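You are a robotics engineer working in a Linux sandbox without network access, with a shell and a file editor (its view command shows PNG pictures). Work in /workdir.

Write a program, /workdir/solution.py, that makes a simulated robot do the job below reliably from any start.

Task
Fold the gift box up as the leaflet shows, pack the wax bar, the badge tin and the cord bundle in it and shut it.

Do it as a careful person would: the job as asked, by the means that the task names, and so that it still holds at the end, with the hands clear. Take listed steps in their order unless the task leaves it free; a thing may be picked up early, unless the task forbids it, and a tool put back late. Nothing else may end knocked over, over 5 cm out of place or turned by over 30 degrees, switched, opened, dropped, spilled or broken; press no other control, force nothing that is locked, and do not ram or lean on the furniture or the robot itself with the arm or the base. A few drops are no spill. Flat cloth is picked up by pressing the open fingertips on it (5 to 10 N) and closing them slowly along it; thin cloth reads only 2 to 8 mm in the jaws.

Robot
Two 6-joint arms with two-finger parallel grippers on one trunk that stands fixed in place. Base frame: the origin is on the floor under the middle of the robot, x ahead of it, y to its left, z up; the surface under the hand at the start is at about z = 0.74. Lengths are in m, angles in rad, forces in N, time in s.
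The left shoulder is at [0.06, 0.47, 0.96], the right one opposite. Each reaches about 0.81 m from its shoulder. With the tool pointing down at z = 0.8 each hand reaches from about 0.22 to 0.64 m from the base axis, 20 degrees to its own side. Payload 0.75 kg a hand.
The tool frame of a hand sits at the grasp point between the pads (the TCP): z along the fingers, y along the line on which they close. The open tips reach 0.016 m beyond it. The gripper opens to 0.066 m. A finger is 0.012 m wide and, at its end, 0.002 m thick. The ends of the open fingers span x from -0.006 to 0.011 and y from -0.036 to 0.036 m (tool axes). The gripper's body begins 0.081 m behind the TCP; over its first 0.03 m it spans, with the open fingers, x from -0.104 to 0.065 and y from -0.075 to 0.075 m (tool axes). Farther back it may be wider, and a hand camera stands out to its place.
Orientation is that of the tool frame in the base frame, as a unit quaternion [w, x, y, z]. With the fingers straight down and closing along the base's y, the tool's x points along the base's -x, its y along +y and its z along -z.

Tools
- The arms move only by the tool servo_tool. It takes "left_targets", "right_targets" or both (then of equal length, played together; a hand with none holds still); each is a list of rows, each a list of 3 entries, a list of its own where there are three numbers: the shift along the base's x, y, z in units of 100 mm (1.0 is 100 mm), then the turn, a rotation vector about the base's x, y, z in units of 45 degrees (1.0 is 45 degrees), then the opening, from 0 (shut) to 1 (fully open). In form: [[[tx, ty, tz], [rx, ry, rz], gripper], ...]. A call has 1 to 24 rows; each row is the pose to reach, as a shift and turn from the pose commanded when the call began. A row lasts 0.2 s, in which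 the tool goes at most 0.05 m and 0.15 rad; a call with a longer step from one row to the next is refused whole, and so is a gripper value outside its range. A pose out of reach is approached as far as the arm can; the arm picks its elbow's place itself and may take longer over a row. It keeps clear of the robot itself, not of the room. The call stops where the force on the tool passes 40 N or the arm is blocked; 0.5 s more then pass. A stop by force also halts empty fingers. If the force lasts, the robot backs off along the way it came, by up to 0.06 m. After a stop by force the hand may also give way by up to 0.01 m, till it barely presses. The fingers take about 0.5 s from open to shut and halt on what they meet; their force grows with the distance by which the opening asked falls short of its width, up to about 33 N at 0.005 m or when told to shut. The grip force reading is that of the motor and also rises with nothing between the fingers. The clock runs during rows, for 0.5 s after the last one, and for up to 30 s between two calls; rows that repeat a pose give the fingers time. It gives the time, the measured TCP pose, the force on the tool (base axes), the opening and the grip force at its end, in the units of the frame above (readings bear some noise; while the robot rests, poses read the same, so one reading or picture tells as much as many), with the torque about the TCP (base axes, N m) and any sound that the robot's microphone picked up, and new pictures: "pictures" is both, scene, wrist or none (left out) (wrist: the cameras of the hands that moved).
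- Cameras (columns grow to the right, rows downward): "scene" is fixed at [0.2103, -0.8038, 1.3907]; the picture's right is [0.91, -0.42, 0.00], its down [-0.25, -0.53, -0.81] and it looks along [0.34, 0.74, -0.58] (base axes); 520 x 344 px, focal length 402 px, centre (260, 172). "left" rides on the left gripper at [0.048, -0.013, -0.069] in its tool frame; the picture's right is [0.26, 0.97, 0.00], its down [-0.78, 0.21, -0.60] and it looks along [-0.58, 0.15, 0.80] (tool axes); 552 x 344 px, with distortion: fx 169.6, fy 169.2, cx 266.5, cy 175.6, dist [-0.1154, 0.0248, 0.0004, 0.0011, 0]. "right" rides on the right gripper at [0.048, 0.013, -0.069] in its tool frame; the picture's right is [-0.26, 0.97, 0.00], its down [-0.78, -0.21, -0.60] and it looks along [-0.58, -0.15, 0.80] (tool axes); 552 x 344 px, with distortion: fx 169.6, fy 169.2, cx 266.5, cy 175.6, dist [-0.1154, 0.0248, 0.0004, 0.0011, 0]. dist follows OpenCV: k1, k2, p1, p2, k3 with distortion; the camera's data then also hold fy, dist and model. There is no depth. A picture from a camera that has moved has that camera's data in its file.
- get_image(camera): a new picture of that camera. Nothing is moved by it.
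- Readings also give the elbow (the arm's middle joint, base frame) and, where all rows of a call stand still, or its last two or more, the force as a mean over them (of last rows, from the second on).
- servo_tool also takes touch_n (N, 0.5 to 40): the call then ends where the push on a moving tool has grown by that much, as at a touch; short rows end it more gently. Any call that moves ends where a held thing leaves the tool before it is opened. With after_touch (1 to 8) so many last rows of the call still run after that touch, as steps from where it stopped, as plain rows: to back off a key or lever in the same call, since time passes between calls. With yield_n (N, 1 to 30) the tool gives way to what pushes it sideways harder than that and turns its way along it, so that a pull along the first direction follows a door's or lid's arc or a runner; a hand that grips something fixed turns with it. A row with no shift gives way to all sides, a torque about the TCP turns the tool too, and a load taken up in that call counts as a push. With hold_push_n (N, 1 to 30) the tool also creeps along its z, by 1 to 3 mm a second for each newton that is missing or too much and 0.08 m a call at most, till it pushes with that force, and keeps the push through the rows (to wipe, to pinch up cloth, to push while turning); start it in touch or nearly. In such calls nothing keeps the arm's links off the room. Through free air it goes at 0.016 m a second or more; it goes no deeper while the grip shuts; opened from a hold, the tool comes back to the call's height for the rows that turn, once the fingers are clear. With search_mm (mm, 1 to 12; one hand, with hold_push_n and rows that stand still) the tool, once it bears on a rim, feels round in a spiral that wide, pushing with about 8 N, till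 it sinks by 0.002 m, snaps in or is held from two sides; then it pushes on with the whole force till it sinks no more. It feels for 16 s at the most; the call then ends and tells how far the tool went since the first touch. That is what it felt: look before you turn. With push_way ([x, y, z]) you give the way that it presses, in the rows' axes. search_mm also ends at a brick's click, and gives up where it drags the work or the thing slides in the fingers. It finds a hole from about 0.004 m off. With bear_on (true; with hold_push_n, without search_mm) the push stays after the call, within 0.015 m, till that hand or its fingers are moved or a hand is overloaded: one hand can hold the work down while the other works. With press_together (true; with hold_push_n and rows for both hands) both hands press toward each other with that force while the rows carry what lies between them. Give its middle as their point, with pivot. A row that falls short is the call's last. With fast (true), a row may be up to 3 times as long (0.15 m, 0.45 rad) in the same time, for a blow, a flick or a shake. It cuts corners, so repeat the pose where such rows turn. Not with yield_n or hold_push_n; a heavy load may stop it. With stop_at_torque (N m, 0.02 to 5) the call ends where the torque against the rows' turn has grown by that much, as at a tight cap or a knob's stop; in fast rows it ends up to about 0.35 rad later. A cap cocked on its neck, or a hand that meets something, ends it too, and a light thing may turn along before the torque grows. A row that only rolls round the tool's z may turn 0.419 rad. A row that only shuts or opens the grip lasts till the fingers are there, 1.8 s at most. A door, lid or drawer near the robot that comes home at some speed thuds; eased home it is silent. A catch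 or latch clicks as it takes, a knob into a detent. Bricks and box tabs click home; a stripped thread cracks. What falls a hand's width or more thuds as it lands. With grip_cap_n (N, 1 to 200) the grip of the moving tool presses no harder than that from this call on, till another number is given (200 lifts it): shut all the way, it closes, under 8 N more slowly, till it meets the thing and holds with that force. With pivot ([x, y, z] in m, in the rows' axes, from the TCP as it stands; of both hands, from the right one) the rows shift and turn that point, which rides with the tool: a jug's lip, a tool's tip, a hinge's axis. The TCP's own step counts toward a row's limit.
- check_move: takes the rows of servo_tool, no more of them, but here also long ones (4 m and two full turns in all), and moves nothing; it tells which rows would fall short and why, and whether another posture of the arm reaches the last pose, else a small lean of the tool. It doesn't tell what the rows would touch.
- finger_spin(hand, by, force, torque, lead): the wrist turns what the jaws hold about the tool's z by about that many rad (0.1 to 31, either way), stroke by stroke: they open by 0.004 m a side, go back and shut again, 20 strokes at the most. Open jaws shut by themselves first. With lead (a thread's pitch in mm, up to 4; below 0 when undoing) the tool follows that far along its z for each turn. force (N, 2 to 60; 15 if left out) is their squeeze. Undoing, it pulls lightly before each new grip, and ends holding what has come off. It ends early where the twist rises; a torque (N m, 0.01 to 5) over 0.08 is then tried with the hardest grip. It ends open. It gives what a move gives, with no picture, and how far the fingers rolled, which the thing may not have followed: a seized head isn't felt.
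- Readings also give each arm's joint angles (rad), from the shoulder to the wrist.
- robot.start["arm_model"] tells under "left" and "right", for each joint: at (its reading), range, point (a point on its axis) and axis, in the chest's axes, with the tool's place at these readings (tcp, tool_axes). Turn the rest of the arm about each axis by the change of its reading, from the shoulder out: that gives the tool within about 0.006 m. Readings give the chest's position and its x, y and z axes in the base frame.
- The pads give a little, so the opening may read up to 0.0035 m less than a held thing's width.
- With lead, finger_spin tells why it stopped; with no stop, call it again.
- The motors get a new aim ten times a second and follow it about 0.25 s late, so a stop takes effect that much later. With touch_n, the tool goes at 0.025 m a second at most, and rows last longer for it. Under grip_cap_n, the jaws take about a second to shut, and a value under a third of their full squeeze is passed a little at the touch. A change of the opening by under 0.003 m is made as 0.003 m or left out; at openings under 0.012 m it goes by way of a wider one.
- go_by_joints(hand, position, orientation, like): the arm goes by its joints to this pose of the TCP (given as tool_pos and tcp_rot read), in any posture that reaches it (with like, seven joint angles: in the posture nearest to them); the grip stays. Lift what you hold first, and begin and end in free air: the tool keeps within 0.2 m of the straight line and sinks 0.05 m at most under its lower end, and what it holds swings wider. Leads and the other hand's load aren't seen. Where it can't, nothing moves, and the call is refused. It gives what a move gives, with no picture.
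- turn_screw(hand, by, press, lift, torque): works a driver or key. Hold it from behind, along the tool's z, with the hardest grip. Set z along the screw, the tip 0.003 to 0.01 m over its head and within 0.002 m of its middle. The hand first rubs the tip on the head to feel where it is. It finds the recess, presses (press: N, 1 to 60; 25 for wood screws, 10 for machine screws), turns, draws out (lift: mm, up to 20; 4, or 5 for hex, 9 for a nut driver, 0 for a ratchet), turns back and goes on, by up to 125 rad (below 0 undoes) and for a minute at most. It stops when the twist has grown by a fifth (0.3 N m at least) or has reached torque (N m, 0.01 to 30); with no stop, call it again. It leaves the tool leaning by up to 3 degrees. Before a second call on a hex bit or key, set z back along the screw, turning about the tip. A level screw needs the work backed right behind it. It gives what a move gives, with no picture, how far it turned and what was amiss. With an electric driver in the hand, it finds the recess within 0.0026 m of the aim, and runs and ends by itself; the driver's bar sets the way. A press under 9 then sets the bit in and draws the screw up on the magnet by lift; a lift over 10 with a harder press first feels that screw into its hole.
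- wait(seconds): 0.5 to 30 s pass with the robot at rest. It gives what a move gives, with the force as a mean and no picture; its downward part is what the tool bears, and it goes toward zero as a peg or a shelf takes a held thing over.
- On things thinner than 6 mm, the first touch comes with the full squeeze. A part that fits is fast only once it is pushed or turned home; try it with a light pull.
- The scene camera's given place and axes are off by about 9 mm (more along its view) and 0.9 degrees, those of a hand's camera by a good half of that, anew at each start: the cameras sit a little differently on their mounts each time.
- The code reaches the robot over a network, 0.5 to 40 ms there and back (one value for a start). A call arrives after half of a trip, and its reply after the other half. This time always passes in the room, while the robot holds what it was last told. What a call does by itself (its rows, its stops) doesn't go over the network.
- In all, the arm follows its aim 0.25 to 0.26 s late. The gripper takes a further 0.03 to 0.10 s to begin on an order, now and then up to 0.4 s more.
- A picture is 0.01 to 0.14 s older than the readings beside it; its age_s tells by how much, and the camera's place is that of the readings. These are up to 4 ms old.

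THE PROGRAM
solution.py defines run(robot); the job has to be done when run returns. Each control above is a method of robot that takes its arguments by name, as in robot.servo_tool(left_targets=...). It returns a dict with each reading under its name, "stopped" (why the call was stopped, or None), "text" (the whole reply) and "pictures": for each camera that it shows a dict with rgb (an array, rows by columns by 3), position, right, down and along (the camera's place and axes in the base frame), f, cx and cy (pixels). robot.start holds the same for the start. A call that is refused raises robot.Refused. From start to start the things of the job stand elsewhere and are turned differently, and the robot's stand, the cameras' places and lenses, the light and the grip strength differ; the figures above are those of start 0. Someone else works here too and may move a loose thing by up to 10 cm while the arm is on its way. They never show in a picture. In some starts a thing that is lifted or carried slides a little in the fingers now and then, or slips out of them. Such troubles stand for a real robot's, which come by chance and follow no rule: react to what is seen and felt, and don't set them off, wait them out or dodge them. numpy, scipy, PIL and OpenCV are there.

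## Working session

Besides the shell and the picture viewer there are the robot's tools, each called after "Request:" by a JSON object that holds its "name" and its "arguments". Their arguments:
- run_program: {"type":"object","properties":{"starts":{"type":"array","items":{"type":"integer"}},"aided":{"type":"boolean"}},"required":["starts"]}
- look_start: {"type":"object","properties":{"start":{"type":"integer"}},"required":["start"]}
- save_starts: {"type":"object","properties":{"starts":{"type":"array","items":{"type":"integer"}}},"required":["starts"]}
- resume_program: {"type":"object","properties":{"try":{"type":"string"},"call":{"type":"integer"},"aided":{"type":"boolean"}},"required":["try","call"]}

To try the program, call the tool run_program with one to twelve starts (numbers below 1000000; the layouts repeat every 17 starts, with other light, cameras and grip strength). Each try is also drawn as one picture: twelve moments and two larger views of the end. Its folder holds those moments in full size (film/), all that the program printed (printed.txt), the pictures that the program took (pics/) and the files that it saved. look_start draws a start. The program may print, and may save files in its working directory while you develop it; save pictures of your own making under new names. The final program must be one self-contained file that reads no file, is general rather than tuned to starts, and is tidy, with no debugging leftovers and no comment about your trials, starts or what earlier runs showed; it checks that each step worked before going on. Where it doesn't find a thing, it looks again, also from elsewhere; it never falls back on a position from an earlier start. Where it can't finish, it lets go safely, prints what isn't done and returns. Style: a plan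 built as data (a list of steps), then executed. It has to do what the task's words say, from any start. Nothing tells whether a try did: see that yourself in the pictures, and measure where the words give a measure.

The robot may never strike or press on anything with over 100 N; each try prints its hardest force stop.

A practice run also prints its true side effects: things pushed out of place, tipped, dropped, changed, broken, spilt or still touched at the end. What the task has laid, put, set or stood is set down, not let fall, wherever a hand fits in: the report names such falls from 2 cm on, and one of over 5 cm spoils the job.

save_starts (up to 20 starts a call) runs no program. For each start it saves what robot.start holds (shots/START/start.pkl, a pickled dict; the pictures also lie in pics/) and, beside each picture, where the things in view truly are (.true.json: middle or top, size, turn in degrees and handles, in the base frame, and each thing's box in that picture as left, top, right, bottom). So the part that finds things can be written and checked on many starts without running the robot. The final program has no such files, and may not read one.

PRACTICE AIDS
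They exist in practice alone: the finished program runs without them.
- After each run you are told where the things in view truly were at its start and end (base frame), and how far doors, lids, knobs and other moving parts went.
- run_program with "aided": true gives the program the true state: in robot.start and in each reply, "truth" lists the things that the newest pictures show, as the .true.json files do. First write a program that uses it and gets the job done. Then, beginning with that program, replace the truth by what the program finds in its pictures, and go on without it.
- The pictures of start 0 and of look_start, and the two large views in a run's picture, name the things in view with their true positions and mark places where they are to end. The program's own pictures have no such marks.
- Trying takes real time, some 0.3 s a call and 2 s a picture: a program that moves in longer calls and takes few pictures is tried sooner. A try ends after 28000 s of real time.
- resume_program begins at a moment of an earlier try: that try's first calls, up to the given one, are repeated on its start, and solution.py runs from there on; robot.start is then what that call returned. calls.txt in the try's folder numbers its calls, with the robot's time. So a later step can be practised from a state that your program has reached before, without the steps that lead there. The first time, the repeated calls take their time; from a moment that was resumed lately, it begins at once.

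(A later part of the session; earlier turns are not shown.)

```bash
cd /workdir; ls runs/002_start0 runs/002_start0/*/; cat runs/002_start0/calls.txt | cut -c1-200; grep -v '^truth' runs/002_start0/printed.txt | cut -c1-250 | head -48; tail -1 runs/002_start0/printed.txt | cut -c1-700
```

```text
runs/002_start0:
calls.txt
film
film.png
pics
printed.txt
solution.py

runs/002_start0/film/:
00_0s.png
01_0s.png
02_6s.png
03_6s.png
04_6s.png
05_6s.png
06_10s.png
07_10s.png
08_10s.png
09_10s.png
10_10s.png
11_10s.png

runs/002_start0/pics/:
000_left.json
000_left.png
000_right.json
000_right.png
000_scene.json
000_scene.png
001_right.json
001_right.png
002_right.json
002_right.png
003_right.json
003_right.png
004_right.json
004_right.png
006_right.json
006_right.png
007_right.json
007_right.png
008_right.json
008_right.png
008_scene.json
008_scene.png
1 1.3 s servo_tool
2 2.9 s servo_tool
3 4.4 s servo_tool
4 5.6 s servo_tool
5 7.2 s servo_tool
6 8.4 s servo_tool
7 9.6 s servo_tool
8 9.6 s check_move
CMD right [ 0.42 -0.2   0.9 ]
t: 1.3
left_tool_pos: [0.4073, 0.2311, 0.9929]
left_tcp_rot: [-0.007, 0.002, 1.0, 0.007]
left_ft_force: [1.2, 0.0, 0.5]
left_moment: [-0.03, 0.11, -0.03]
left_gripper_width: 0.0659
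left_grip_force: 0.1
left_joint angles: [0.604, 0.239, 0.0, 1.482, -0.003, 1.442, 0.6]
left_elbow: [0.1659, 0.3971, 1.2371]
right_tool_pos: [0.4203, -0.2, 0.8999]
right_tcp_rot: [-0.005, -0.221, 0.975, 0.005]
right_ft_force: [4.1, 3.8, 0.0]
right_moment: [-0.05, 0.04, -0.04]
right_gripper_width: 0.0659
right_grip_force: 0.1
right_joint angles: [0.637, 0.407, 0.0, 1.55, 0.014, 1.19, 0.187]
right_elbow: [0.1989, -0.367, 1.2121]
right joints allow a turn about the tool's z of: [2.793, -3.142]
chest position: [-0.0, 0.0001, 0.9601]
chest axes: [[1.0, 0.0, 0.0], [0.0, 1.0, 0.0], [0.0, 0.0, 1.0]]
['stopped', 'text', 'truth', 'pictures']
CMD right [ 0.36 -0.05  0.9 ]
t: 2.9
left_tool_pos: [0.4074, 0.2312, 0.9929]
left_tcp_rot: [-0.007, 0.002, 1.0, 0.007]
left_ft_force: [1.5, -1.4, 0.2]
left_moment: [0.02, 0.06, -0.06]
left_gripper_width: 0.0659
left_grip_force: 0.1
left_joint angles: [0.604, 0.239, 0.0, 1.484, -0.003, 1.442, 0.6]
left_elbow: [0.1659, 0.3971, 1.2371]
right_tool_pos: [0.3602, -0.0527, 0.8992]
right_tcp_rot: [-0.213, -0.221, 0.951, -0.048]
right_ft_force: [-7.4, -8.7, -0.2]
right_moment: [0.01, -0.06, 0.08]
right_gripper_width: 0.0659
right_grip_force: 0.2
right_joint angles: [0.878, 1.07, 0.0, 0.407, 0.202, 2.061, 0.482]
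right_elbow: [0.2459, -0.245, 1.052]
right joints allow a turn about the tool's z of: [2.443, -3.491]
chest position: [-0.0, 0.0001, 0.9601]
chest axes: [[1.0, 0.0, 0.0], [0.0, 1.0, 0.0], [0.0, 0.0, 1.0]]
['stopped', 'text', 'truth', 'pictures']
CMD right [ 0.42 -0.2   0.9 ]
t: 4.4
left_tool_pos: [0.4074, 0.2312, 0.9929]
left_tcp_rot: [-0.007, 0.002, 1.0, 0.007]
{'stopped': None, 'text': 'right hand would fall short: row 1 (row 1: joint 2 at its end (1 is at the shoulder); short by 0.281 m and 0.0 rad; no clear posture reaches the last pose from here)', 'right hand would fall short': 'row 1 (row 1: joint 2 at its end (1 is at the shoulder); short by 0.281 m and 0.0 rad; no clear posture reaches the last pose from here)', 'truth': [{'name': 'gift box', 'centre': [0.423, -0.214, 0.741], 'size': [0.153, 0.163, 0.003], 'yaw': 26.0, 'tilt': 0, 'foot_top_z': [0.74, 0.743]}, {'name': 'wax bar', 'centre': [0.605, 0.078, 0.749], 'size': [0.085, 0.04, 0.019], 'yaw': -110.0, 'tilt': 0, 'foot_top_z': [0.74, 0.759]}, {'name': 'gift box inside', 'top': [0.422, -0
```

```bash
cd /workdir; python3 -c "
import cv2,numpy as np
d='runs/002_start0/pics/'
ims=[cv2.imread(d+f'{i:03d}_right.png') for i in [1,2,3,4]]
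m=np.vstack([np.hstack(ims[:2]),np.hstack(ims[2:])])
cv2.imwrite('w/a.png',cv2.resize(m,None,fx=1.6,fy=1.6,interpolation=cv2.INTER_CUBIC))
ims=[cv2.imread(d+f'{i:03d}_right.png')[::-1,::-1] for i in [6,7,8]]+[cv2.resize(cv2.imread(d+'008_scene.png'),(552,344))]
m=np.vstack([np.hstack(ims[:2]),np.hstack(ims[2:])])
cv2.imwrite('w/b.png',cv2.resize(m,None,fx=1.6,fy=1.6,interpolation=cv2.INTER_CUBIC))
"; grep -E '^CMD|right_tool_pos|right_tcp|right_ft' runs/002_start0/printed.txt
```

```text
CMD right [ 0.42 -0.2   0.9 ]
right_tool_pos: [0.4203, -0.2, 0.8999]
right_tcp_rot: [-0.005, -0.221, 0.975, 0.005]
right_ft_force: [4.1, 3.8, 0.0]
CMD right [ 0.36 -0.05  0.9 ]
right_tool_pos: [0.3602, -0.0527, 0.8992]
right_tcp_rot: [-0.213, -0.221, 0.951, -0.048]
right_ft_force: [-7.4, -8.7, -0.2]
CMD right [ 0.42 -0.2   0.9 ]
right_tool_pos: [0.4188, -0.2, 0.8955]
right_tcp_rot: [-0.221, -0.213, 0.951, -0.044]
right_ft_force: [8.9, 6.5, -1.5]
CMD right [ 0.45 -0.3   0.85]
right_tool_pos: [0.4464, -0.2988, 0.8473]
right_tcp_rot: [-0.221, -0.215, 0.951, -0.041]
right_ft_force: [7.9, 3.7, -2.1]
CMD right [ 0.7  -0.16  1.  ]
right_tool_pos: [0.5613, -0.2389, 0.9167]
right_tcp_rot: [-0.082, -0.124, 0.989, -0.022]
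right_ft_force: [-3.8, -2.2, 0.2]
CMD right [ 0.7  -0.26  0.98]
right_tool_pos: [0.56, -0.3378, 0.8874]
right_tcp_rot: [-0.09, -0.119, 0.989, -0.021]
right_ft_force: [12.5, 3.6, -0.5]
CMD right [ 0.7  -0.16  0.92]
right_tool_pos: [0.5562, -0.2379, 0.8368]
right_tcp_rot: [-0.083, -0.128, 0.988, -0.023]
right_ft_force: [-11.5, -4.4, 0.5]
```

View /workdir/w/a.png

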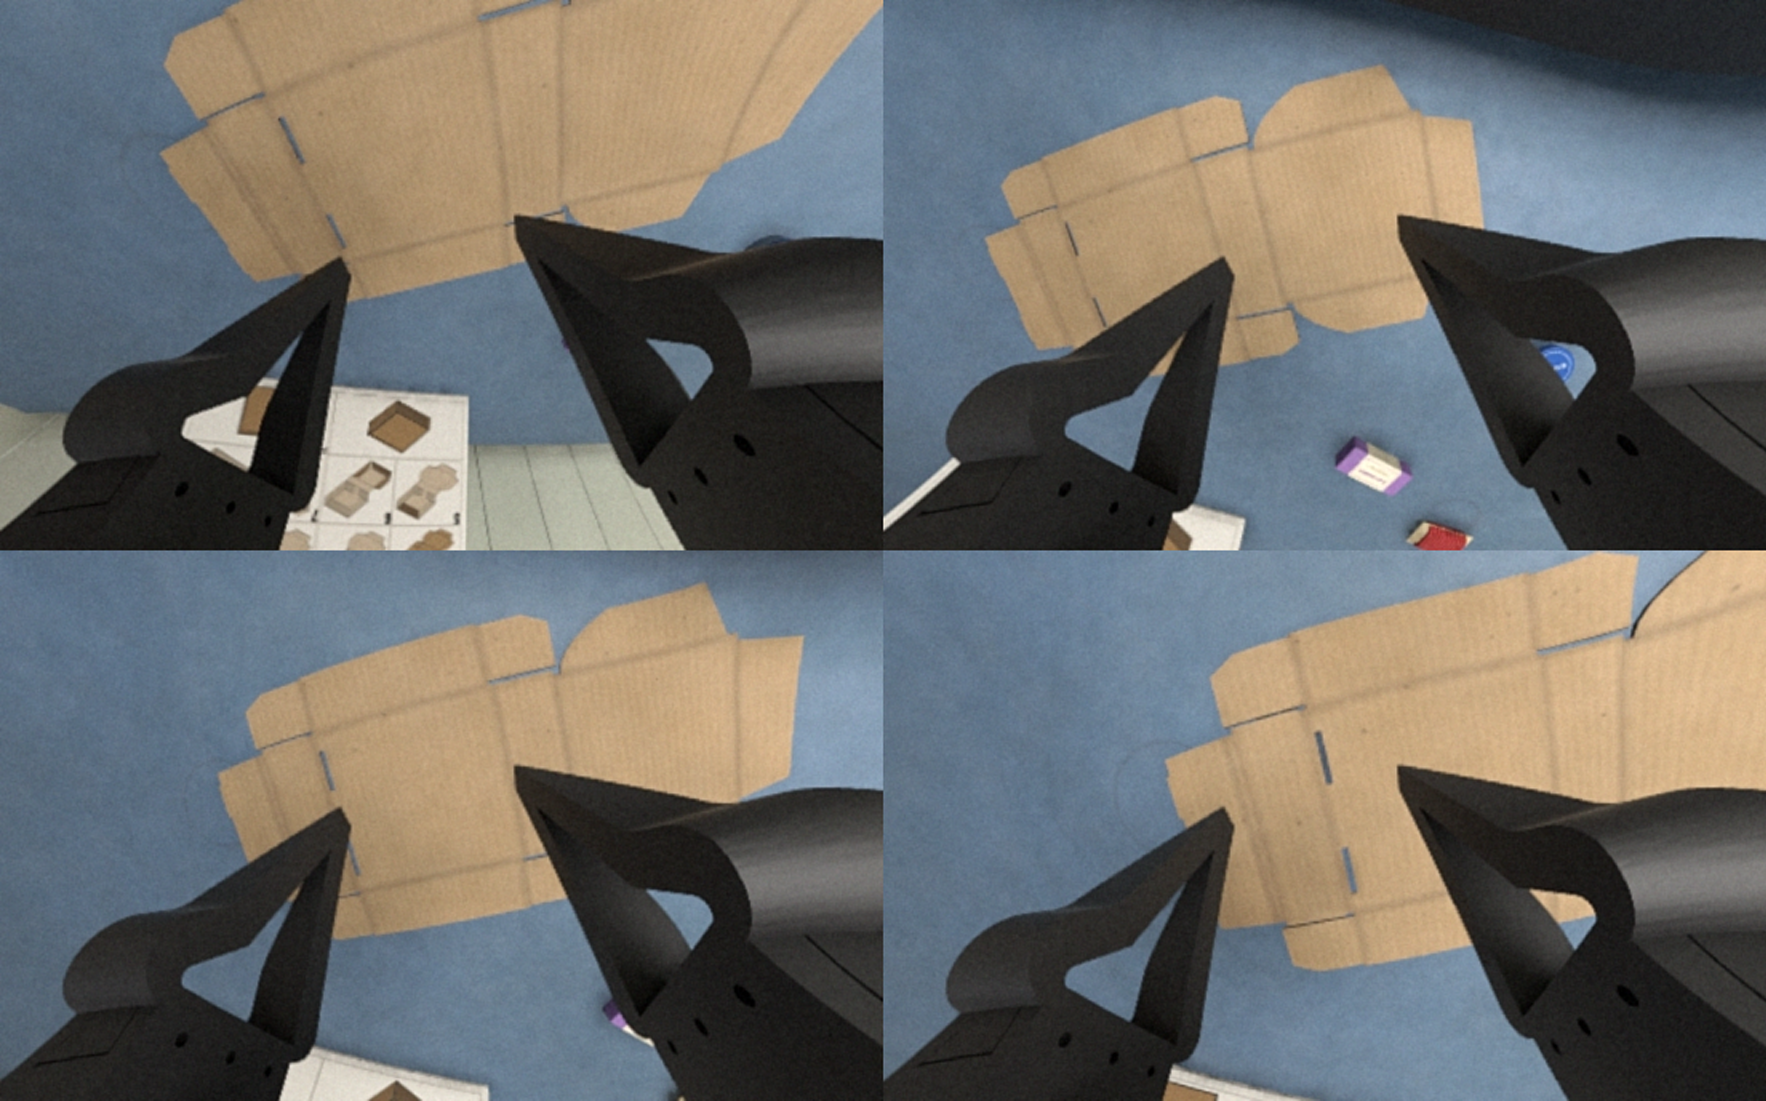

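View /workdir/w/b.png

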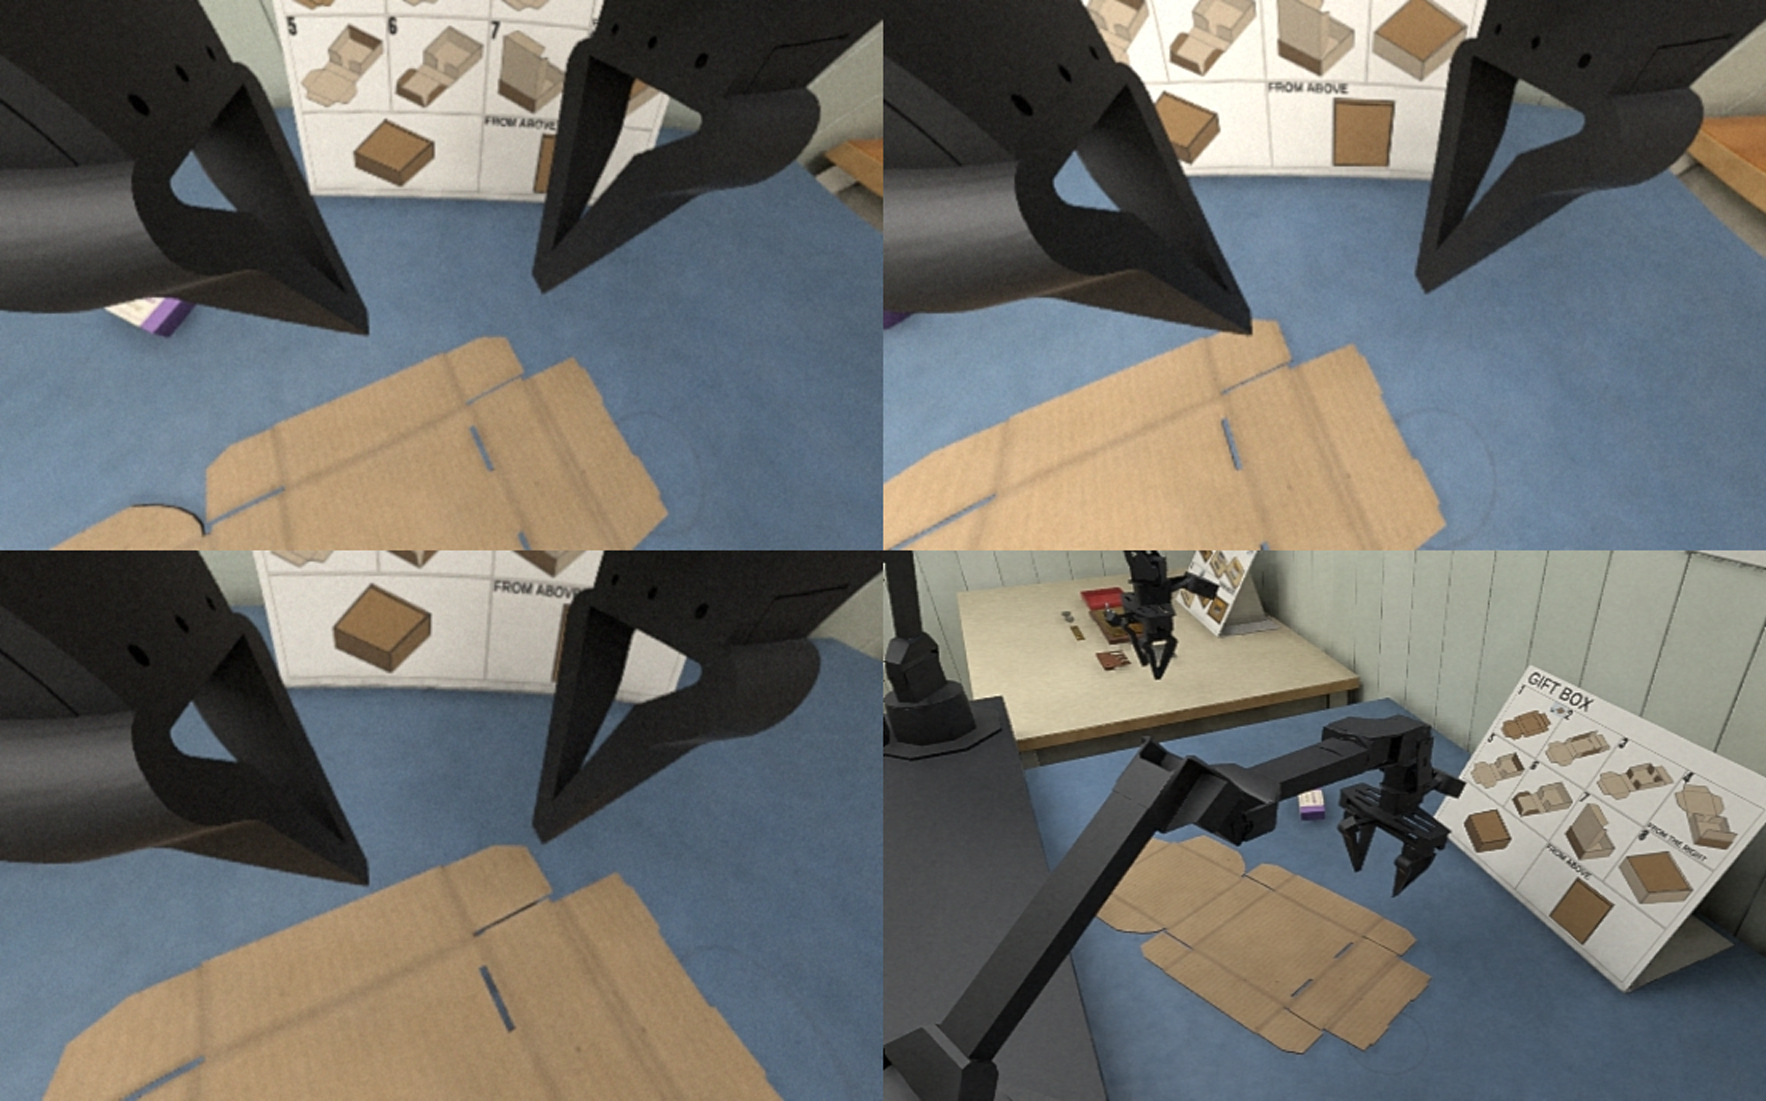

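```bash
cd /workdir; grep -v '^truth' runs/002_start0/printed.txt | cut -c1-300 | sed -n 85,112p; python3 -c "
import json,glob
seen={}
for f in glob.glob('shots/*/pics/*.true.json'):
    for t in json.load(open(f))['things']: seen.setdefault(t['name'],f)
print(seen.keys())
"
```

```text
right joints allow a turn about the tool's z of: [2.967, -2.967]
chest position: [-0.0, 0.0001, 0.9601]
chest axes: [[1.0, 0.0, 0.0], [0.0, 1.0, 0.0], [0.0, 0.0, 1.0]]
['stopped', 'text', 'truth', 'pictures']
CMD right [ 0.7  -0.16  1.  ]
t: 7.2
left_tool_pos: [0.4074, 0.2312, 0.9929]
left_tcp_rot: [-0.007, 0.002, 1.0, 0.007]
left_ft_force: [1.2, -0.9, 0.0]
left_moment: [-0.04, 0.09, -0.01]
left_gripper_width: 0.0659
left_grip_force: 0.0
left_joint angles: [0.604, 0.237, 0.0, 1.484, -0.003, 1.44, 0.6]
left_elbow: [0.1659, 0.3971, 1.2371]
right_tool_pos: [0.5613, -0.2389, 0.9167]
right_tcp_rot: [-0.082, -0.124, 0.989, -0.022]
right_ft_force: [-3.8, -2.2, 0.2]
right_moment: [0.07, -0.02, 0.06]
right_gripper_width: 0.0659
right_grip_force: 0.0
right_joint angles: [0.429, 1.096, 0.0, 0.241, 0.009, 1.976, 0.182]
right_elbow: [0.3279, -0.3478, 1.0439]
right hand out of reach, approached as far as the arm can: row 5 (row 5: the arm is stretched; short by 0.035 m and 0.087 rad)
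right joints allow a turn about the tool's z of: [2.793, -3.142]
chest position: [-0.0, 0.0001, 0.9601]
chest axes: [[1.0, 0.0, 0.0], [0.0, 1.0, 0.0], [0.0, 0.0, 1.0]]
['stopped', 'text', 'truth', 'pictures']
CMD right [ 0.7  -0.26  0.98]
dict_keys(['gift box', 'wax bar', 'gift box inside', 'badge tin', 'cord bundle', 'gift box right side', 'gift box right back ear', 'gift box right front ear', 'gift box back wall', 'gift box front wall', 'gift box wall top', 'gift box inner wall', 'gift box right lid wing', 'gift box left side', 'gift box lid', 'gift box left back ear', 'gift box left front ear', 'broken comb', 'new comb', 'gift box left lid wing', 'gift box lid flap'])
```

```bash
cd /workdir; cat > w/geo.py <<'EOF'
import json,glob,numpy as np,collections
acc=collections.defaultdict(list)
for s in range(17):
    T={}
    for c in ['scene','left','right']:
        for t in json.load(open(f'shots/{s}/pics/000_{c}.true.json'))['things']: T[t['name']]=t
    b=np.array(T['gift box']['centre']); a=np.radians(T['gift box']['yaw'])
    d=np.array(T['gift box lid']['centre'])-b if 'gift box lid' in T else None
    if d is not None: a=np.arctan2(d[1],d[0])-np.pi/2
    R=np.array([[np.cos(a),np.sin(a),0],[-np.sin(a),np.cos(a),0],[0,0,1]])
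    for n,t in T.items():
        if 'gift' not in n: continue
        for k in ['centre','pivot','top']:
            if k in t: acc[n,k].append(R@(np.array(t[k])-b))
        if 'handles' in t: acc[n,'handle'].append(R@(np.array(t['handles'][0])-b))
        if 'axis' in t: acc[n,'axis'].append(R@np.array(t['axis'])/1000)
for k,v in sorted(acc.items()): print(k,(np.mean(v,0)*1000).round(1),len(v), (np.std(v,0).max()*1000).round(1))
EOF
python3 w/geo.py; python3 -c "
import pickle,numpy as np
for s in range(17):
    d=pickle.load(open(f'/workdir/shots/{s}/start.pkl','rb'))
    print(s,d['chest position'],d['chest axes'][0],d['arm_model']['right']['point'][1],d['left_tool_pos'],d['right_tool_pos'],d['pictures']['scene']['position'],round(d['pictures']['scene']['f']),d['pictures']['right']['f'],d['pictures']['right']['cx'],d['pictures']['right']['dist'][0])
"; MUJOCO_GL=osmesa python3 -c "
import mujoco
m=mujoco.MjModel.from_xml_string('<mujoco/>'); r=mujoco.Renderer(m,64,64); print('osmesa ok')" 2>&1 | tail -1
```

```text
('gift box', 'centre') [0. 0. 0.] 17 0.0
('gift box back wall', 'axis') [1. 0. 0.] 17 0.0
('gift box back wall', 'centre') [ -0.  107.2   0. ] 17 0.6
('gift box back wall', 'pivot') [-0.1 81.5  0. ] 17 0.6
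('gift box front wall', 'axis') [-1. -0.  0.] 17 0.0
('gift box front wall', 'centre') [  -0.2 -107.2    0. ] 17 0.5
('gift box front wall', 'pivot') [ -0.2 -81.7   0. ] 17 0.5
('gift box inner wall', 'axis') [-1. -0.  0.] 15 0.0
('gift box inner wall', 'centre') [  -0.2 -164.8    0. ] 15 0.8
('gift box inner wall', 'handle') [  -0.2 -181.7    0. ] 15 0.8
('gift box inner wall', 'pivot') [  -0.3 -139.3    0. ] 15 0.6
('gift box inside', 'top') [-0.2  1.7  2. ] 17 0.5
('gift box left back ear', 'axis') [1. 0. 0.] 15 0.0
('gift box left back ear', 'centre') [-102.1  106.7    0. ] 15 0.6
('gift box left back ear', 'handle') [-91.9 128.6   0. ] 15 0.5
('gift box left back ear', 'pivot') [-102.9   78.1    0. ] 15 0.5
('gift box left front ear', 'axis') [-1. -0.  0.] 13 0.0
('gift box left front ear', 'centre') [-102.2 -107.6    0. ] 13 0.6
('gift box left front ear', 'handle') [ -91.9 -130.1    0. ] 13 0.7
('gift box left front ear', 'pivot') [-103.  -78.    0.] 13 0.6
('gift box left lid wing', 'axis') [0. 1. 0.] 2 0.0
('gift box left lid wing', 'centre') [-91.6 212.4   0. ] 2 0.7
('gift box left lid wing', 'handle') [-106.7  224.3    0. ] 2 0.6
('gift box left lid wing', 'pivot') [-72.2 209.    0. ] 2 0.3
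('gift box left side', 'axis') [-0.  1.  0.] 17 0.0
('gift box left side', 'centre') [-1.022e+02  1.000e-01  0.000e+00] 17 0.5
('gift box left side', 'pivot') [-76.5   0.2   0. ] 17 0.6
('gift box lid', 'axis') [1. 0. 0.] 9 0.0
('gift box lid', 'centre') [ -0.  209.2   0. ] 9 0.5
('gift box lid', 'pivot') [ -0.  132.4   0. ] 9 0.5
('gift box lid flap', 'axis') [1. 0. 0.] 1 0.0
('gift box lid flap', 'centre') [ -0.7 306.3   0. ] 1 0.0
('gift box lid flap', 'handle') [1.000e-01 3.199e+02 0.000e+00] 1 0.0
('gift box lid flap', 'pivot') [1.00e-01 2.85e+02 0.00e+00] 1 0.0
('gift box right back ear', 'axis') [1. 0. 0.] 17 0.0
('gift box right back ear', 'centre') [102.  106.7   0. ] 17 0.7
('gift box right back ear', 'handle') [ 97.7 128.6   0. ] 17 0.7
('gift box right back ear', 'pivot') [102.7  78.1   0. ] 17 0.6
('gift box right front ear', 'axis') [-1. -0.  0.] 16 0.0
('gift box right front ear', 'centre') [ 101.8 -107.7    0. ] 16 0.7
('gift box right front ear', 'handle') [  97.5 -130.3    0. ] 16 0.7
('gift box right front ear', 'pivot') [102.6 -78.5   0. ] 16 0.7
('gift box right lid wing', 'axis') [ 0. -1.  0.] 12 0.0
('gift box right lid wing', 'centre') [ 91.5 212.5   0. ] 12 0.9
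('gift box right lid wing', 'handle') [106.6 224.3   0. ] 12 0.8
('gift box right lid wing', 'pivot') [ 71.8 209.4   0. ] 12 0.8
('gift box right side', 'axis') [ 0. -1.  0.] 17 0.0
('gift box right side', 'centre') [ 1.022e+02 -1.000e-01  0.000e+00] 17 0.6
('gift box right side', 'pivot') [76.4 -0.1  0. ] 17 0.6
('gift box wall top', 'axis') [-1. -0.  0.] 15 0.0
('gift box wall top', 'centre') [  -0.2 -136.2    0. ] 15 0.7
('gift box wall top', 'pivot') [-1.000e-01 -1.326e+02  0.000e+00] 15 0.7
0 [-0.0, 0.0001, 0.9601] [1.0, 0.0, 0.0] [0.06, -0.47, 0.0] [0.407, 0.2308, 0.9929] [0.3914, -0.1414, 0.9745] [ 0.2103 -0.8038  1.3907] 402 169.6 266.5 -0.1154
1 [0.0, -0.0, 0.96] [1.0, 0.0004, 0.0] [0.06, -0.47, 0.0] [0.3423, 0.0857, 0.9663] [0.3548, -0.2212, 1.0741] [ 0.1096 -0.9493  1.3924] 458 169.6 266.5 -0.1154
2 [0.0, -0.0, 0.96] [1.0, 0.0, 0.0] [0.06, -0.47, 0.0] [0.3864, 0.217, 0.9695] [0.3459, -0.0635, 0.9835] [-0.1055  0.3805  1.412 ] 473 169.6 266.5 -0.1154
3 [-0.0001, 0.0002, 0.96] [1.0, 0.0, 0.0] [0.06, -0.47, 0.0] [0.3883, 0.2402, 1.0053] [0.323, -0.143, 1.0012] [ 0.2106 -0.862   1.8055] 472 169.6 266.5 -0.1154
4 [-0.0, 0.0, 0.96] [1.0, 0.0, 0.0] [0.06, -0.47, 0.0] [0.2744, 0.0899, 1.0644] [0.3614, -0.2094, 1.0237] [0.3755 0.3718 1.5726] 410 169.6 266.5 -0.1154
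5 [0.0001, -0.0001, 0.9599] [1.0, 0.0004, 0.0] [0.06, -0.47, 0.0] [0.4626, 0.3188, 0.9792] [0.3433, -0.0771, 1.0005] [ 0.2104 -0.6825  1.4605] 421 169.6 266.5 -0.1154
6 [-0.0, -0.0003, 0.9601] [1.0, 0.0, 0.0] [0.06, -0.47, 0.0] [0.3458, 0.0721, 0.9677] [0.4044, -0.25, 1.0229] [ 0.3636 -1.2928  1.5527] 473 169.6 266.5 -0.1154
7 [0.0, 0.0, 0.9599] [1.0, 0.0, 0.0] [0.06, -0.47, 0.0] [0.2814, 0.0667, 1.0626] [0.3489, -0.2718, 1.015] [ 0.0063 -1.2065  1.4933] 473 169.6 266.5 -0.1154
8 [-0.0001, 0.0, 0.9601] [1.0, 0.0004, 0.0] [0.06, -0.47, 0.0] [0.3478, 0.0574, 0.9984] [0.3162, -0.2734, 1.0681] [ 0.0897 -0.8128  1.4648] 473 169.6 266.5 -0.1154
9 [0.0, 0.0002, 0.9601] [1.0, 0.0, 0.0] [0.06, -0.47, 0.0] [0.3407, 0.0928, 1.0044] [0.421, -0.2788, 1.0126] [ 0.2242 -0.8247  1.5324] 400 169.6 266.5 -0.1154
10 [0.0002, 0.0001, 0.96] [1.0, 0.0, 0.0] [0.06, -0.47, 0.0] [0.3372, 0.1045, 1.0095] [0.4071, -0.206, 0.9676] [ 0.0142 -0.874   1.4005] 450 169.6 266.5 -0.1154
11 [0.0002, -0.0002, 0.9599] [1.0, 0.0, 0.0] [0.06, -0.47, 0.0] [0.3875, 0.6204, 0.9312] [0.3414, -0.3075, 1.0171] [-0.0534  0.4153  1.7896] 473 169.6 266.5 -0.1154
12 [0.0001, -0.0001, 0.9601] [1.0, 0.0004, 0.0] [0.06, -0.47, 0.0] [0.3558, 0.219, 1.0465] [0.333, -0.118, 1.0337] [ 0.2634 -0.7661  1.4989] 319 169.6 266.5 -0.1154
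13 [0.0001, -0.0001, 0.9601] [1.0, 0.0, 0.0] [0.06, -0.47, 0.0] [0.3634, 0.2062, 1.0301] [0.3476, -0.0556, 1.0161] [ 0.3009 -0.6038  1.5743] 320 169.6 266.5 -0.1154
14 [-0.0001, 0.0001, 0.9598] [1.0, 0.0, 0.0] [0.06, -0.47, 0.0] [0.3478, 0.688, 0.9699] [0.3536, -0.222, 0.9923] [-0.1886  0.8618  1.9014] 473 169.6 266.5 -0.1154
15 [-0.0001, -0.0, 0.9598] [1.0, 0.0, 0.0] [0.06, -0.47, 0.0] [0.3514, 0.0281, 0.9662] [0.401, -0.3194, 1.0007] [ 0.3052 -0.9119  1.4608] 341 169.6 266.5 -0.1154
16 [0.0001, 0.0002, 0.9601] [1.0, 0.0, 0.0] [0.06, -0.47, 0.0] [0.3335, 0.1168, 0.9747] [0.3897, -0.2902, 1.0267] [ 0.0423 -1.1185  1.7276] 473 169.6 266.5 -0.1154
AttributeError: 'NoneType' object has no attribute 'glGetError'
```

```bash
cd /workdir; cat > w/cam.py <<'EOF'
import json,numpy as np,cv2
from scipy.spatial.transform import Rotation as Rot
def load(path):
    c=json.load(open(path+'.json')); c['rgb']=cv2.imread(path+'.png')[...,::-1].copy(); return c
def camRT(c):
    R=np.array([c['right'],c['down'],c['along']]).T
    u,_,vt=np.linalg.svd(R); return u@vt,np.array(c['position'],float)
def projc(c,q):
    z=np.maximum(q[...,2],1e-4); x=q[...,0]/z; y=q[...,1]/z
    if 'dist' in c:
        k1,k2,p1,p2,k3=c['dist']; r2=x*x+y*y; s=1+k1*r2+k2*r2*r2
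        x,y=x*s+2*p1*x*y+p2*(r2+2*x*x),y*s+p1*(r2+2*y*y)+2*p2*x*y
    return np.stack([c['cx']+c['f']*x,c['cy']+c.get('fy',c['f'])*y],-1)
def proj(c,P,RT=None):
    R,t=RT or camRT(c); return projc(c,(np.asarray(P)-t)@R)
def rect(c,RT,x0,x1,y0,y1,res,z=0):
    X,Y=np.meshgrid(np.arange(x0,x1,res),np.arange(y1,y0,-res))
    uv=proj(c,np.stack([X,Y,X*0+z],-1),RT).astype(np.float32)
    return cv2.remap(c['rgb'],uv[...,0],uv[...,1],cv2.INTER_CUBIC)
EOF
cat > w/r1.py <<'EOF'
from cam import *
d='/workdir/runs/002_start0/pics/'
a=np.radians(25.7); B=Rot.from_euler('z',a).as_matrix(); b=np.array([0.4227,-0.2143,0.742])
out=[]
for i in [1,2,3,4,7]:
    c=load(d+f'{i:03d}_right'); R,t=camRT(c)
    im=rect(c,(B.T@R,B.T@(t-b)),-.15,.15,-.22,.36,.0008)
    def px(x,y): return int((x+150)/.8),int((360-y)/.8)
    for x in(-76.5,76.5): cv2.line(im,px(x,-130),px(x,130),(255,0,0),1)
    for y in(-139.3,-132.6,-81.5,81.5,132.4,285): cv2.line(im,px(-76,y),px(76,y),(255,0,0),1)
    out.append(im)
cv2.imwrite('/workdir/w/a.png',np.hstack(out)[...,::-1])
EOF
cd w; python3 r1.py
```

```text
(no output)
```

View /workdir/w/a.png

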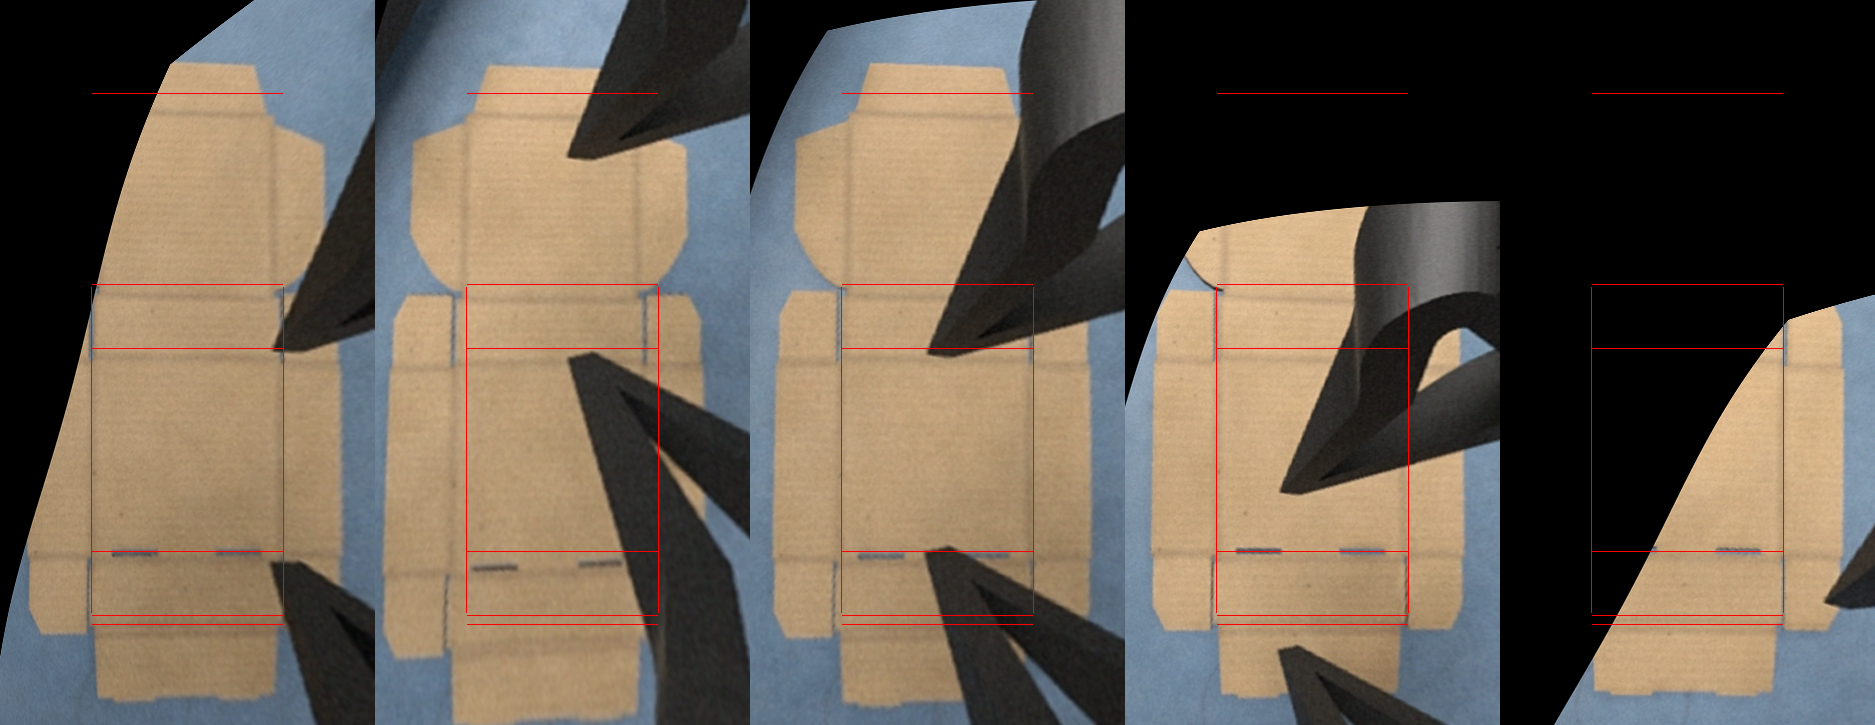

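```bash
cd /workdir/w; cat > r2.py <<'EOF'
from cam import *
from scipy.optimize import least_squares
from scipy.ndimage import map_coordinates,gaussian_filter
d='/workdir/runs/002_start0/pics/'
a=np.radians(25.7); B=Rot.from_euler('z',a).as_matrix(); b=np.array([0.4227,-0.2143,0.742])
lines=[((-65,y),(65,y)) for y in (81.5,132.4,285,-136)]+[((-15,-81.5),(15,-81.5))]
for s in(-1,1): lines+=[((s*76.5,-70),(s*76.5,70)),((s*72,145),(s*72,270)),((s*85,78.2),(s*118,78.2)),((s*85,-78.2),(s*118,-78.2))]
def fit(c,RT):
    R,t=RT; g=gaussian_filter(c['rgb'][...,0].astype(float),0.6); rgb=c['rgb'].astype(float)
    for rng in (18,12,6,4,3,3):
        P=[];N=[];UV=[]
        for p,q in lines:
            p=np.array(p+(0,))/1e3;q=np.array(q+(0,))/1e3; L=np.linalg.norm(q-p); e=(q-p)/L; n=np.array([-e[1],e[0],0])
            for m in np.arange(0.008,L,0.016):
                o=np.arange(-rng-5,rng+5.1,.25)/1e3; al=np.arange(-8,8.1,1)/1e3
                G=p+e*(m+al)[:,None,None]+n*o[None,:,None]
                uv=proj(c,G,(R,t))
                if uv.min()<1 or uv[...,0].max()>550 or uv[...,1].max()>342: continue
                v=map_coordinates(g,[uv[...,1],uv[...,0]],order=1)
                if v.min()<110: continue
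                v=v.mean(0); k=18; r=(v[:-2*k]+v[2*k:])/2-v[k:-k]; j=r.argmax()
                if r[j]<4: continue
                P.append(p+e*m);N.append(n);UV.append(proj(c,p+e*m+n*o[k+j],(R,t)))
        P,N,UV=map(np.array,(P,N,UV))
        E=np.cross(N,[0,0,1]); T=proj(c,P+E*1e-3,(R,t))-proj(c,P,(R,t)); T/=np.linalg.norm(T,axis=1)[:,None]; Nn=T[:,::-1]*[1,-1]
        def res(x): return np.r_[((proj(c,P,(Rot.from_rotvec(x[:3]).as_matrix()@R,t+x[3:]))-UV)*Nn).sum(1),x[:3]*3,x[3:]*10]
        s=least_squares(res,np.zeros(6),loss='soft_l1',f_scale=.3); x=s.x
        R,t=Rot.from_rotvec(x[:3]).as_matrix()@R,t+x[3:]
    print(len(P),np.median(abs(s.fun)).round(2),'rot',np.degrees(Rot.from_matrix(B@R@(B@RT[0]).T).as_rotvec()).round(2),'dt',(B@(t-RT[1])*1000).round(1))
    return R,t
out=[]
for i in [1,2,3,4]:
    c=load(d+f'{i:03d}_right'); R,t=camRT(c)
    RT=fit(c,(B.T@R,B.T@(t-b)))
    im=rect(c,RT,-.14,.14,-.2,.34,.0005)
    def px(x,y): return int((x+140)*2),int((340-y)*2)
    for x in range(-140,141,10):
        for y in range(-200,341,10): cv2.circle(im,px(x,y),1 if (x%50 or y%50) else 3,(255,0,0),-1)
    out.append(im)
cv2.imwrite('/workdir/w/a.png',np.hstack([out[0],out[2],out[3]])[...,::-1])
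EOF
python3 r2.py
```

```text
62 0.3 rot [ 2.1  -1.31  0.2 ] dt [-8.3 -2.2  0.2]
51 0.17 rot [ 3.55 -2.    0.66] dt [-6.8  0.9 10. ]
54 0.19 rot [ 1.98 -0.57  0.35] dt [-4.1  0.1  1.6]
40 0.36 rot [ 2.91 -0.64  0.18] dt [-4.9 -3.4 -4.1]
```

View /workdir/w/a.png

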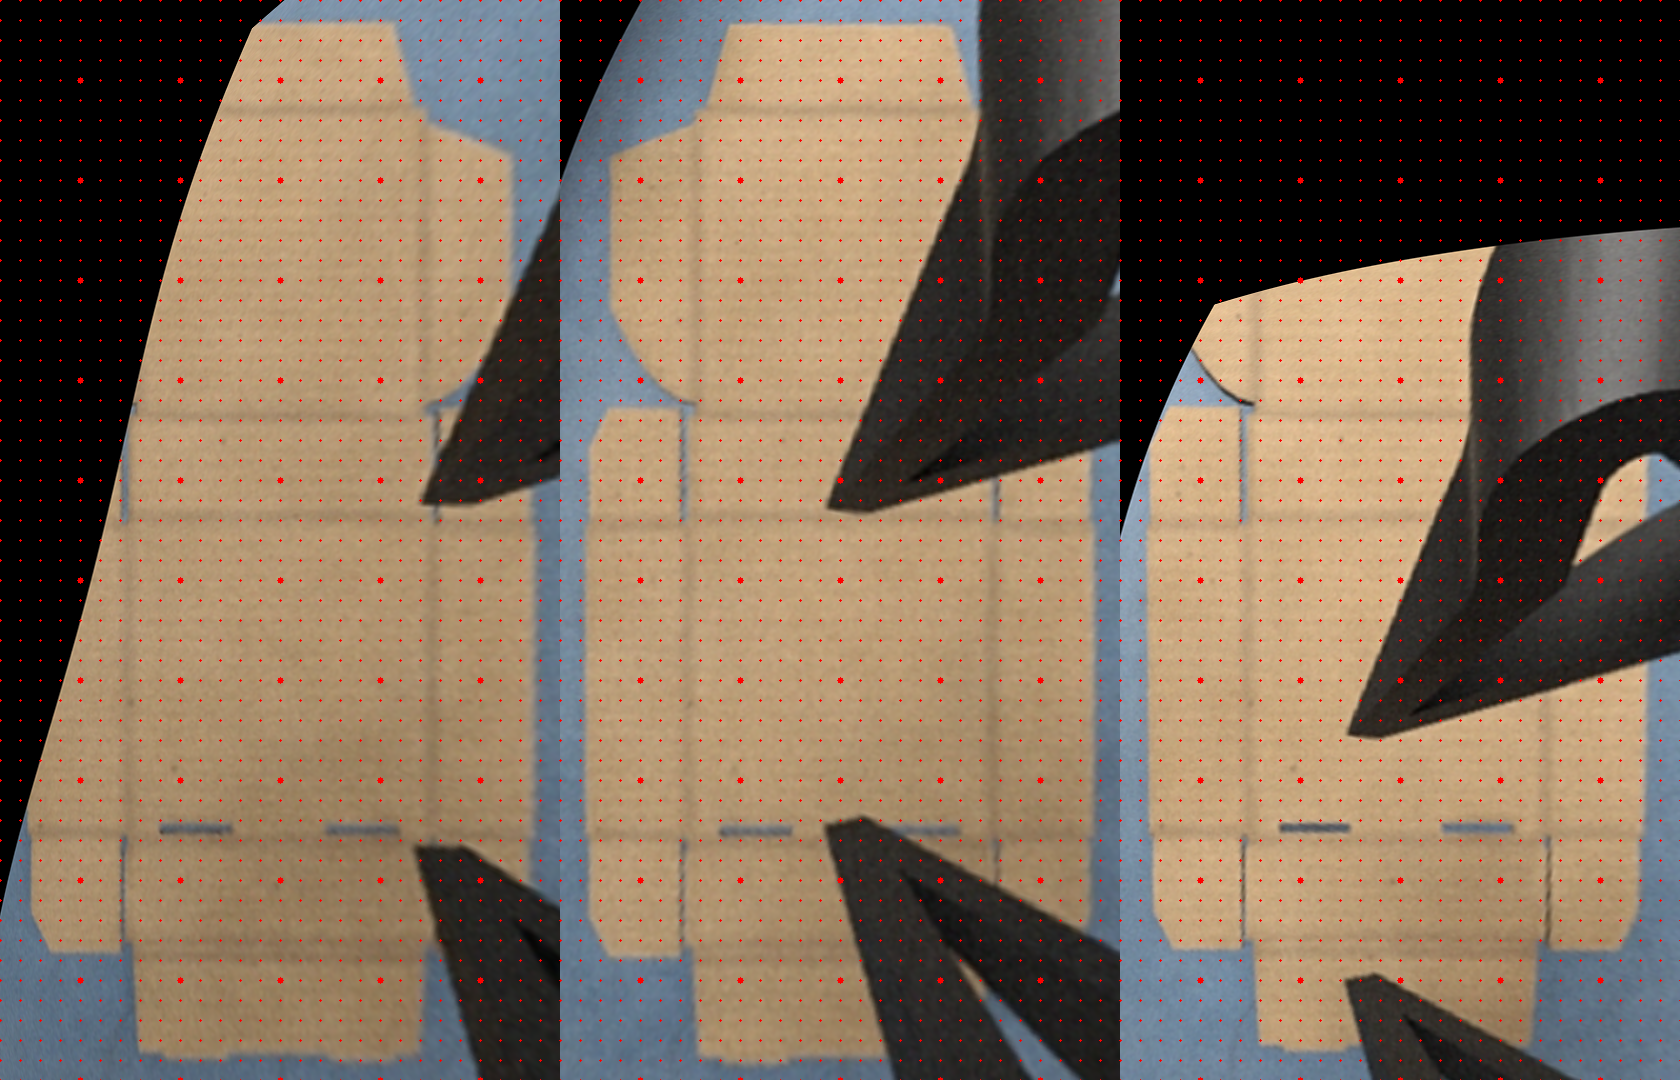

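```bash
cd /workdir/w; cat > f1.py <<'EOF'
from cam import *
import pickle
out=[]
for s in [0,1,2,3,5,8]:
    d=pickle.load(open(f'../shots/{s}/start.pkl','rb'))
    row=[]
    for h in ['right','left']:
        c=d['pictures'][h]; q=d[h+'_tcp_rot']; R=Rot.from_quat([*q[1:],q[0]]).as_matrix(); p=np.array(d[h+'_tool_pos'])
        Rc,tc=camRT(c)
        if s<3: print(h,(R.T@(tc-p)*1000).round(1),(R.T@Rc).T.round(3).tolist(),d[h+'_gripper_width'])
        im=cv2.resize(c['rgb'][110:200,180:360],None,fx=5,fy=5,interpolation=cv2.INTER_CUBIC)
        im=(255*(im/255.)**0.6).astype(np.uint8)
        for y in(-.033,.033):
            for x in (-.0035,.0085):
                uv=proj(c,p+R@[x,y,.016]); cv2.circle(im,tuple(((uv-[180,110]+.5)*5).astype(int)),2,(255,0,0),-1)
        row.append(im[50:350])
    out.append(np.hstack(row))
cv2.imwrite('a.png',np.vstack(out[:4])[...,::-1])
EOF
python3 f1.py
```

```text
right [ 48.2  12.6 -69.8] [[-0.258, 0.966, -0.0], [-0.775, -0.207, -0.598], [-0.578, -0.154, 0.802]] 0.0659
left [ 48.3 -12.3 -70. ] [[0.255, 0.967, -0.001], [-0.776, 0.205, -0.596], [-0.577, 0.153, 0.803]] 0.0659
right [ 47.8  12.6 -69.7] [[-0.258, 0.966, -0.001], [-0.774, -0.207, -0.598], [-0.578, -0.154, 0.801]] 0.0659
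left [ 47.2 -12.6 -70.3] [[0.255, 0.967, -0.002], [-0.775, 0.203, -0.599], [-0.578, 0.154, 0.801]] 0.0659
right [ 47.9  12.5 -70.2] [[-0.257, 0.966, -0.001], [-0.775, -0.206, -0.597], [-0.577, -0.153, 0.802]] 0.0659
left [ 48.3 -12.4 -70.2] [[0.254, 0.967, -0.001], [-0.775, 0.204, -0.598], [-0.578, 0.153, 0.802]] 0.0659
```

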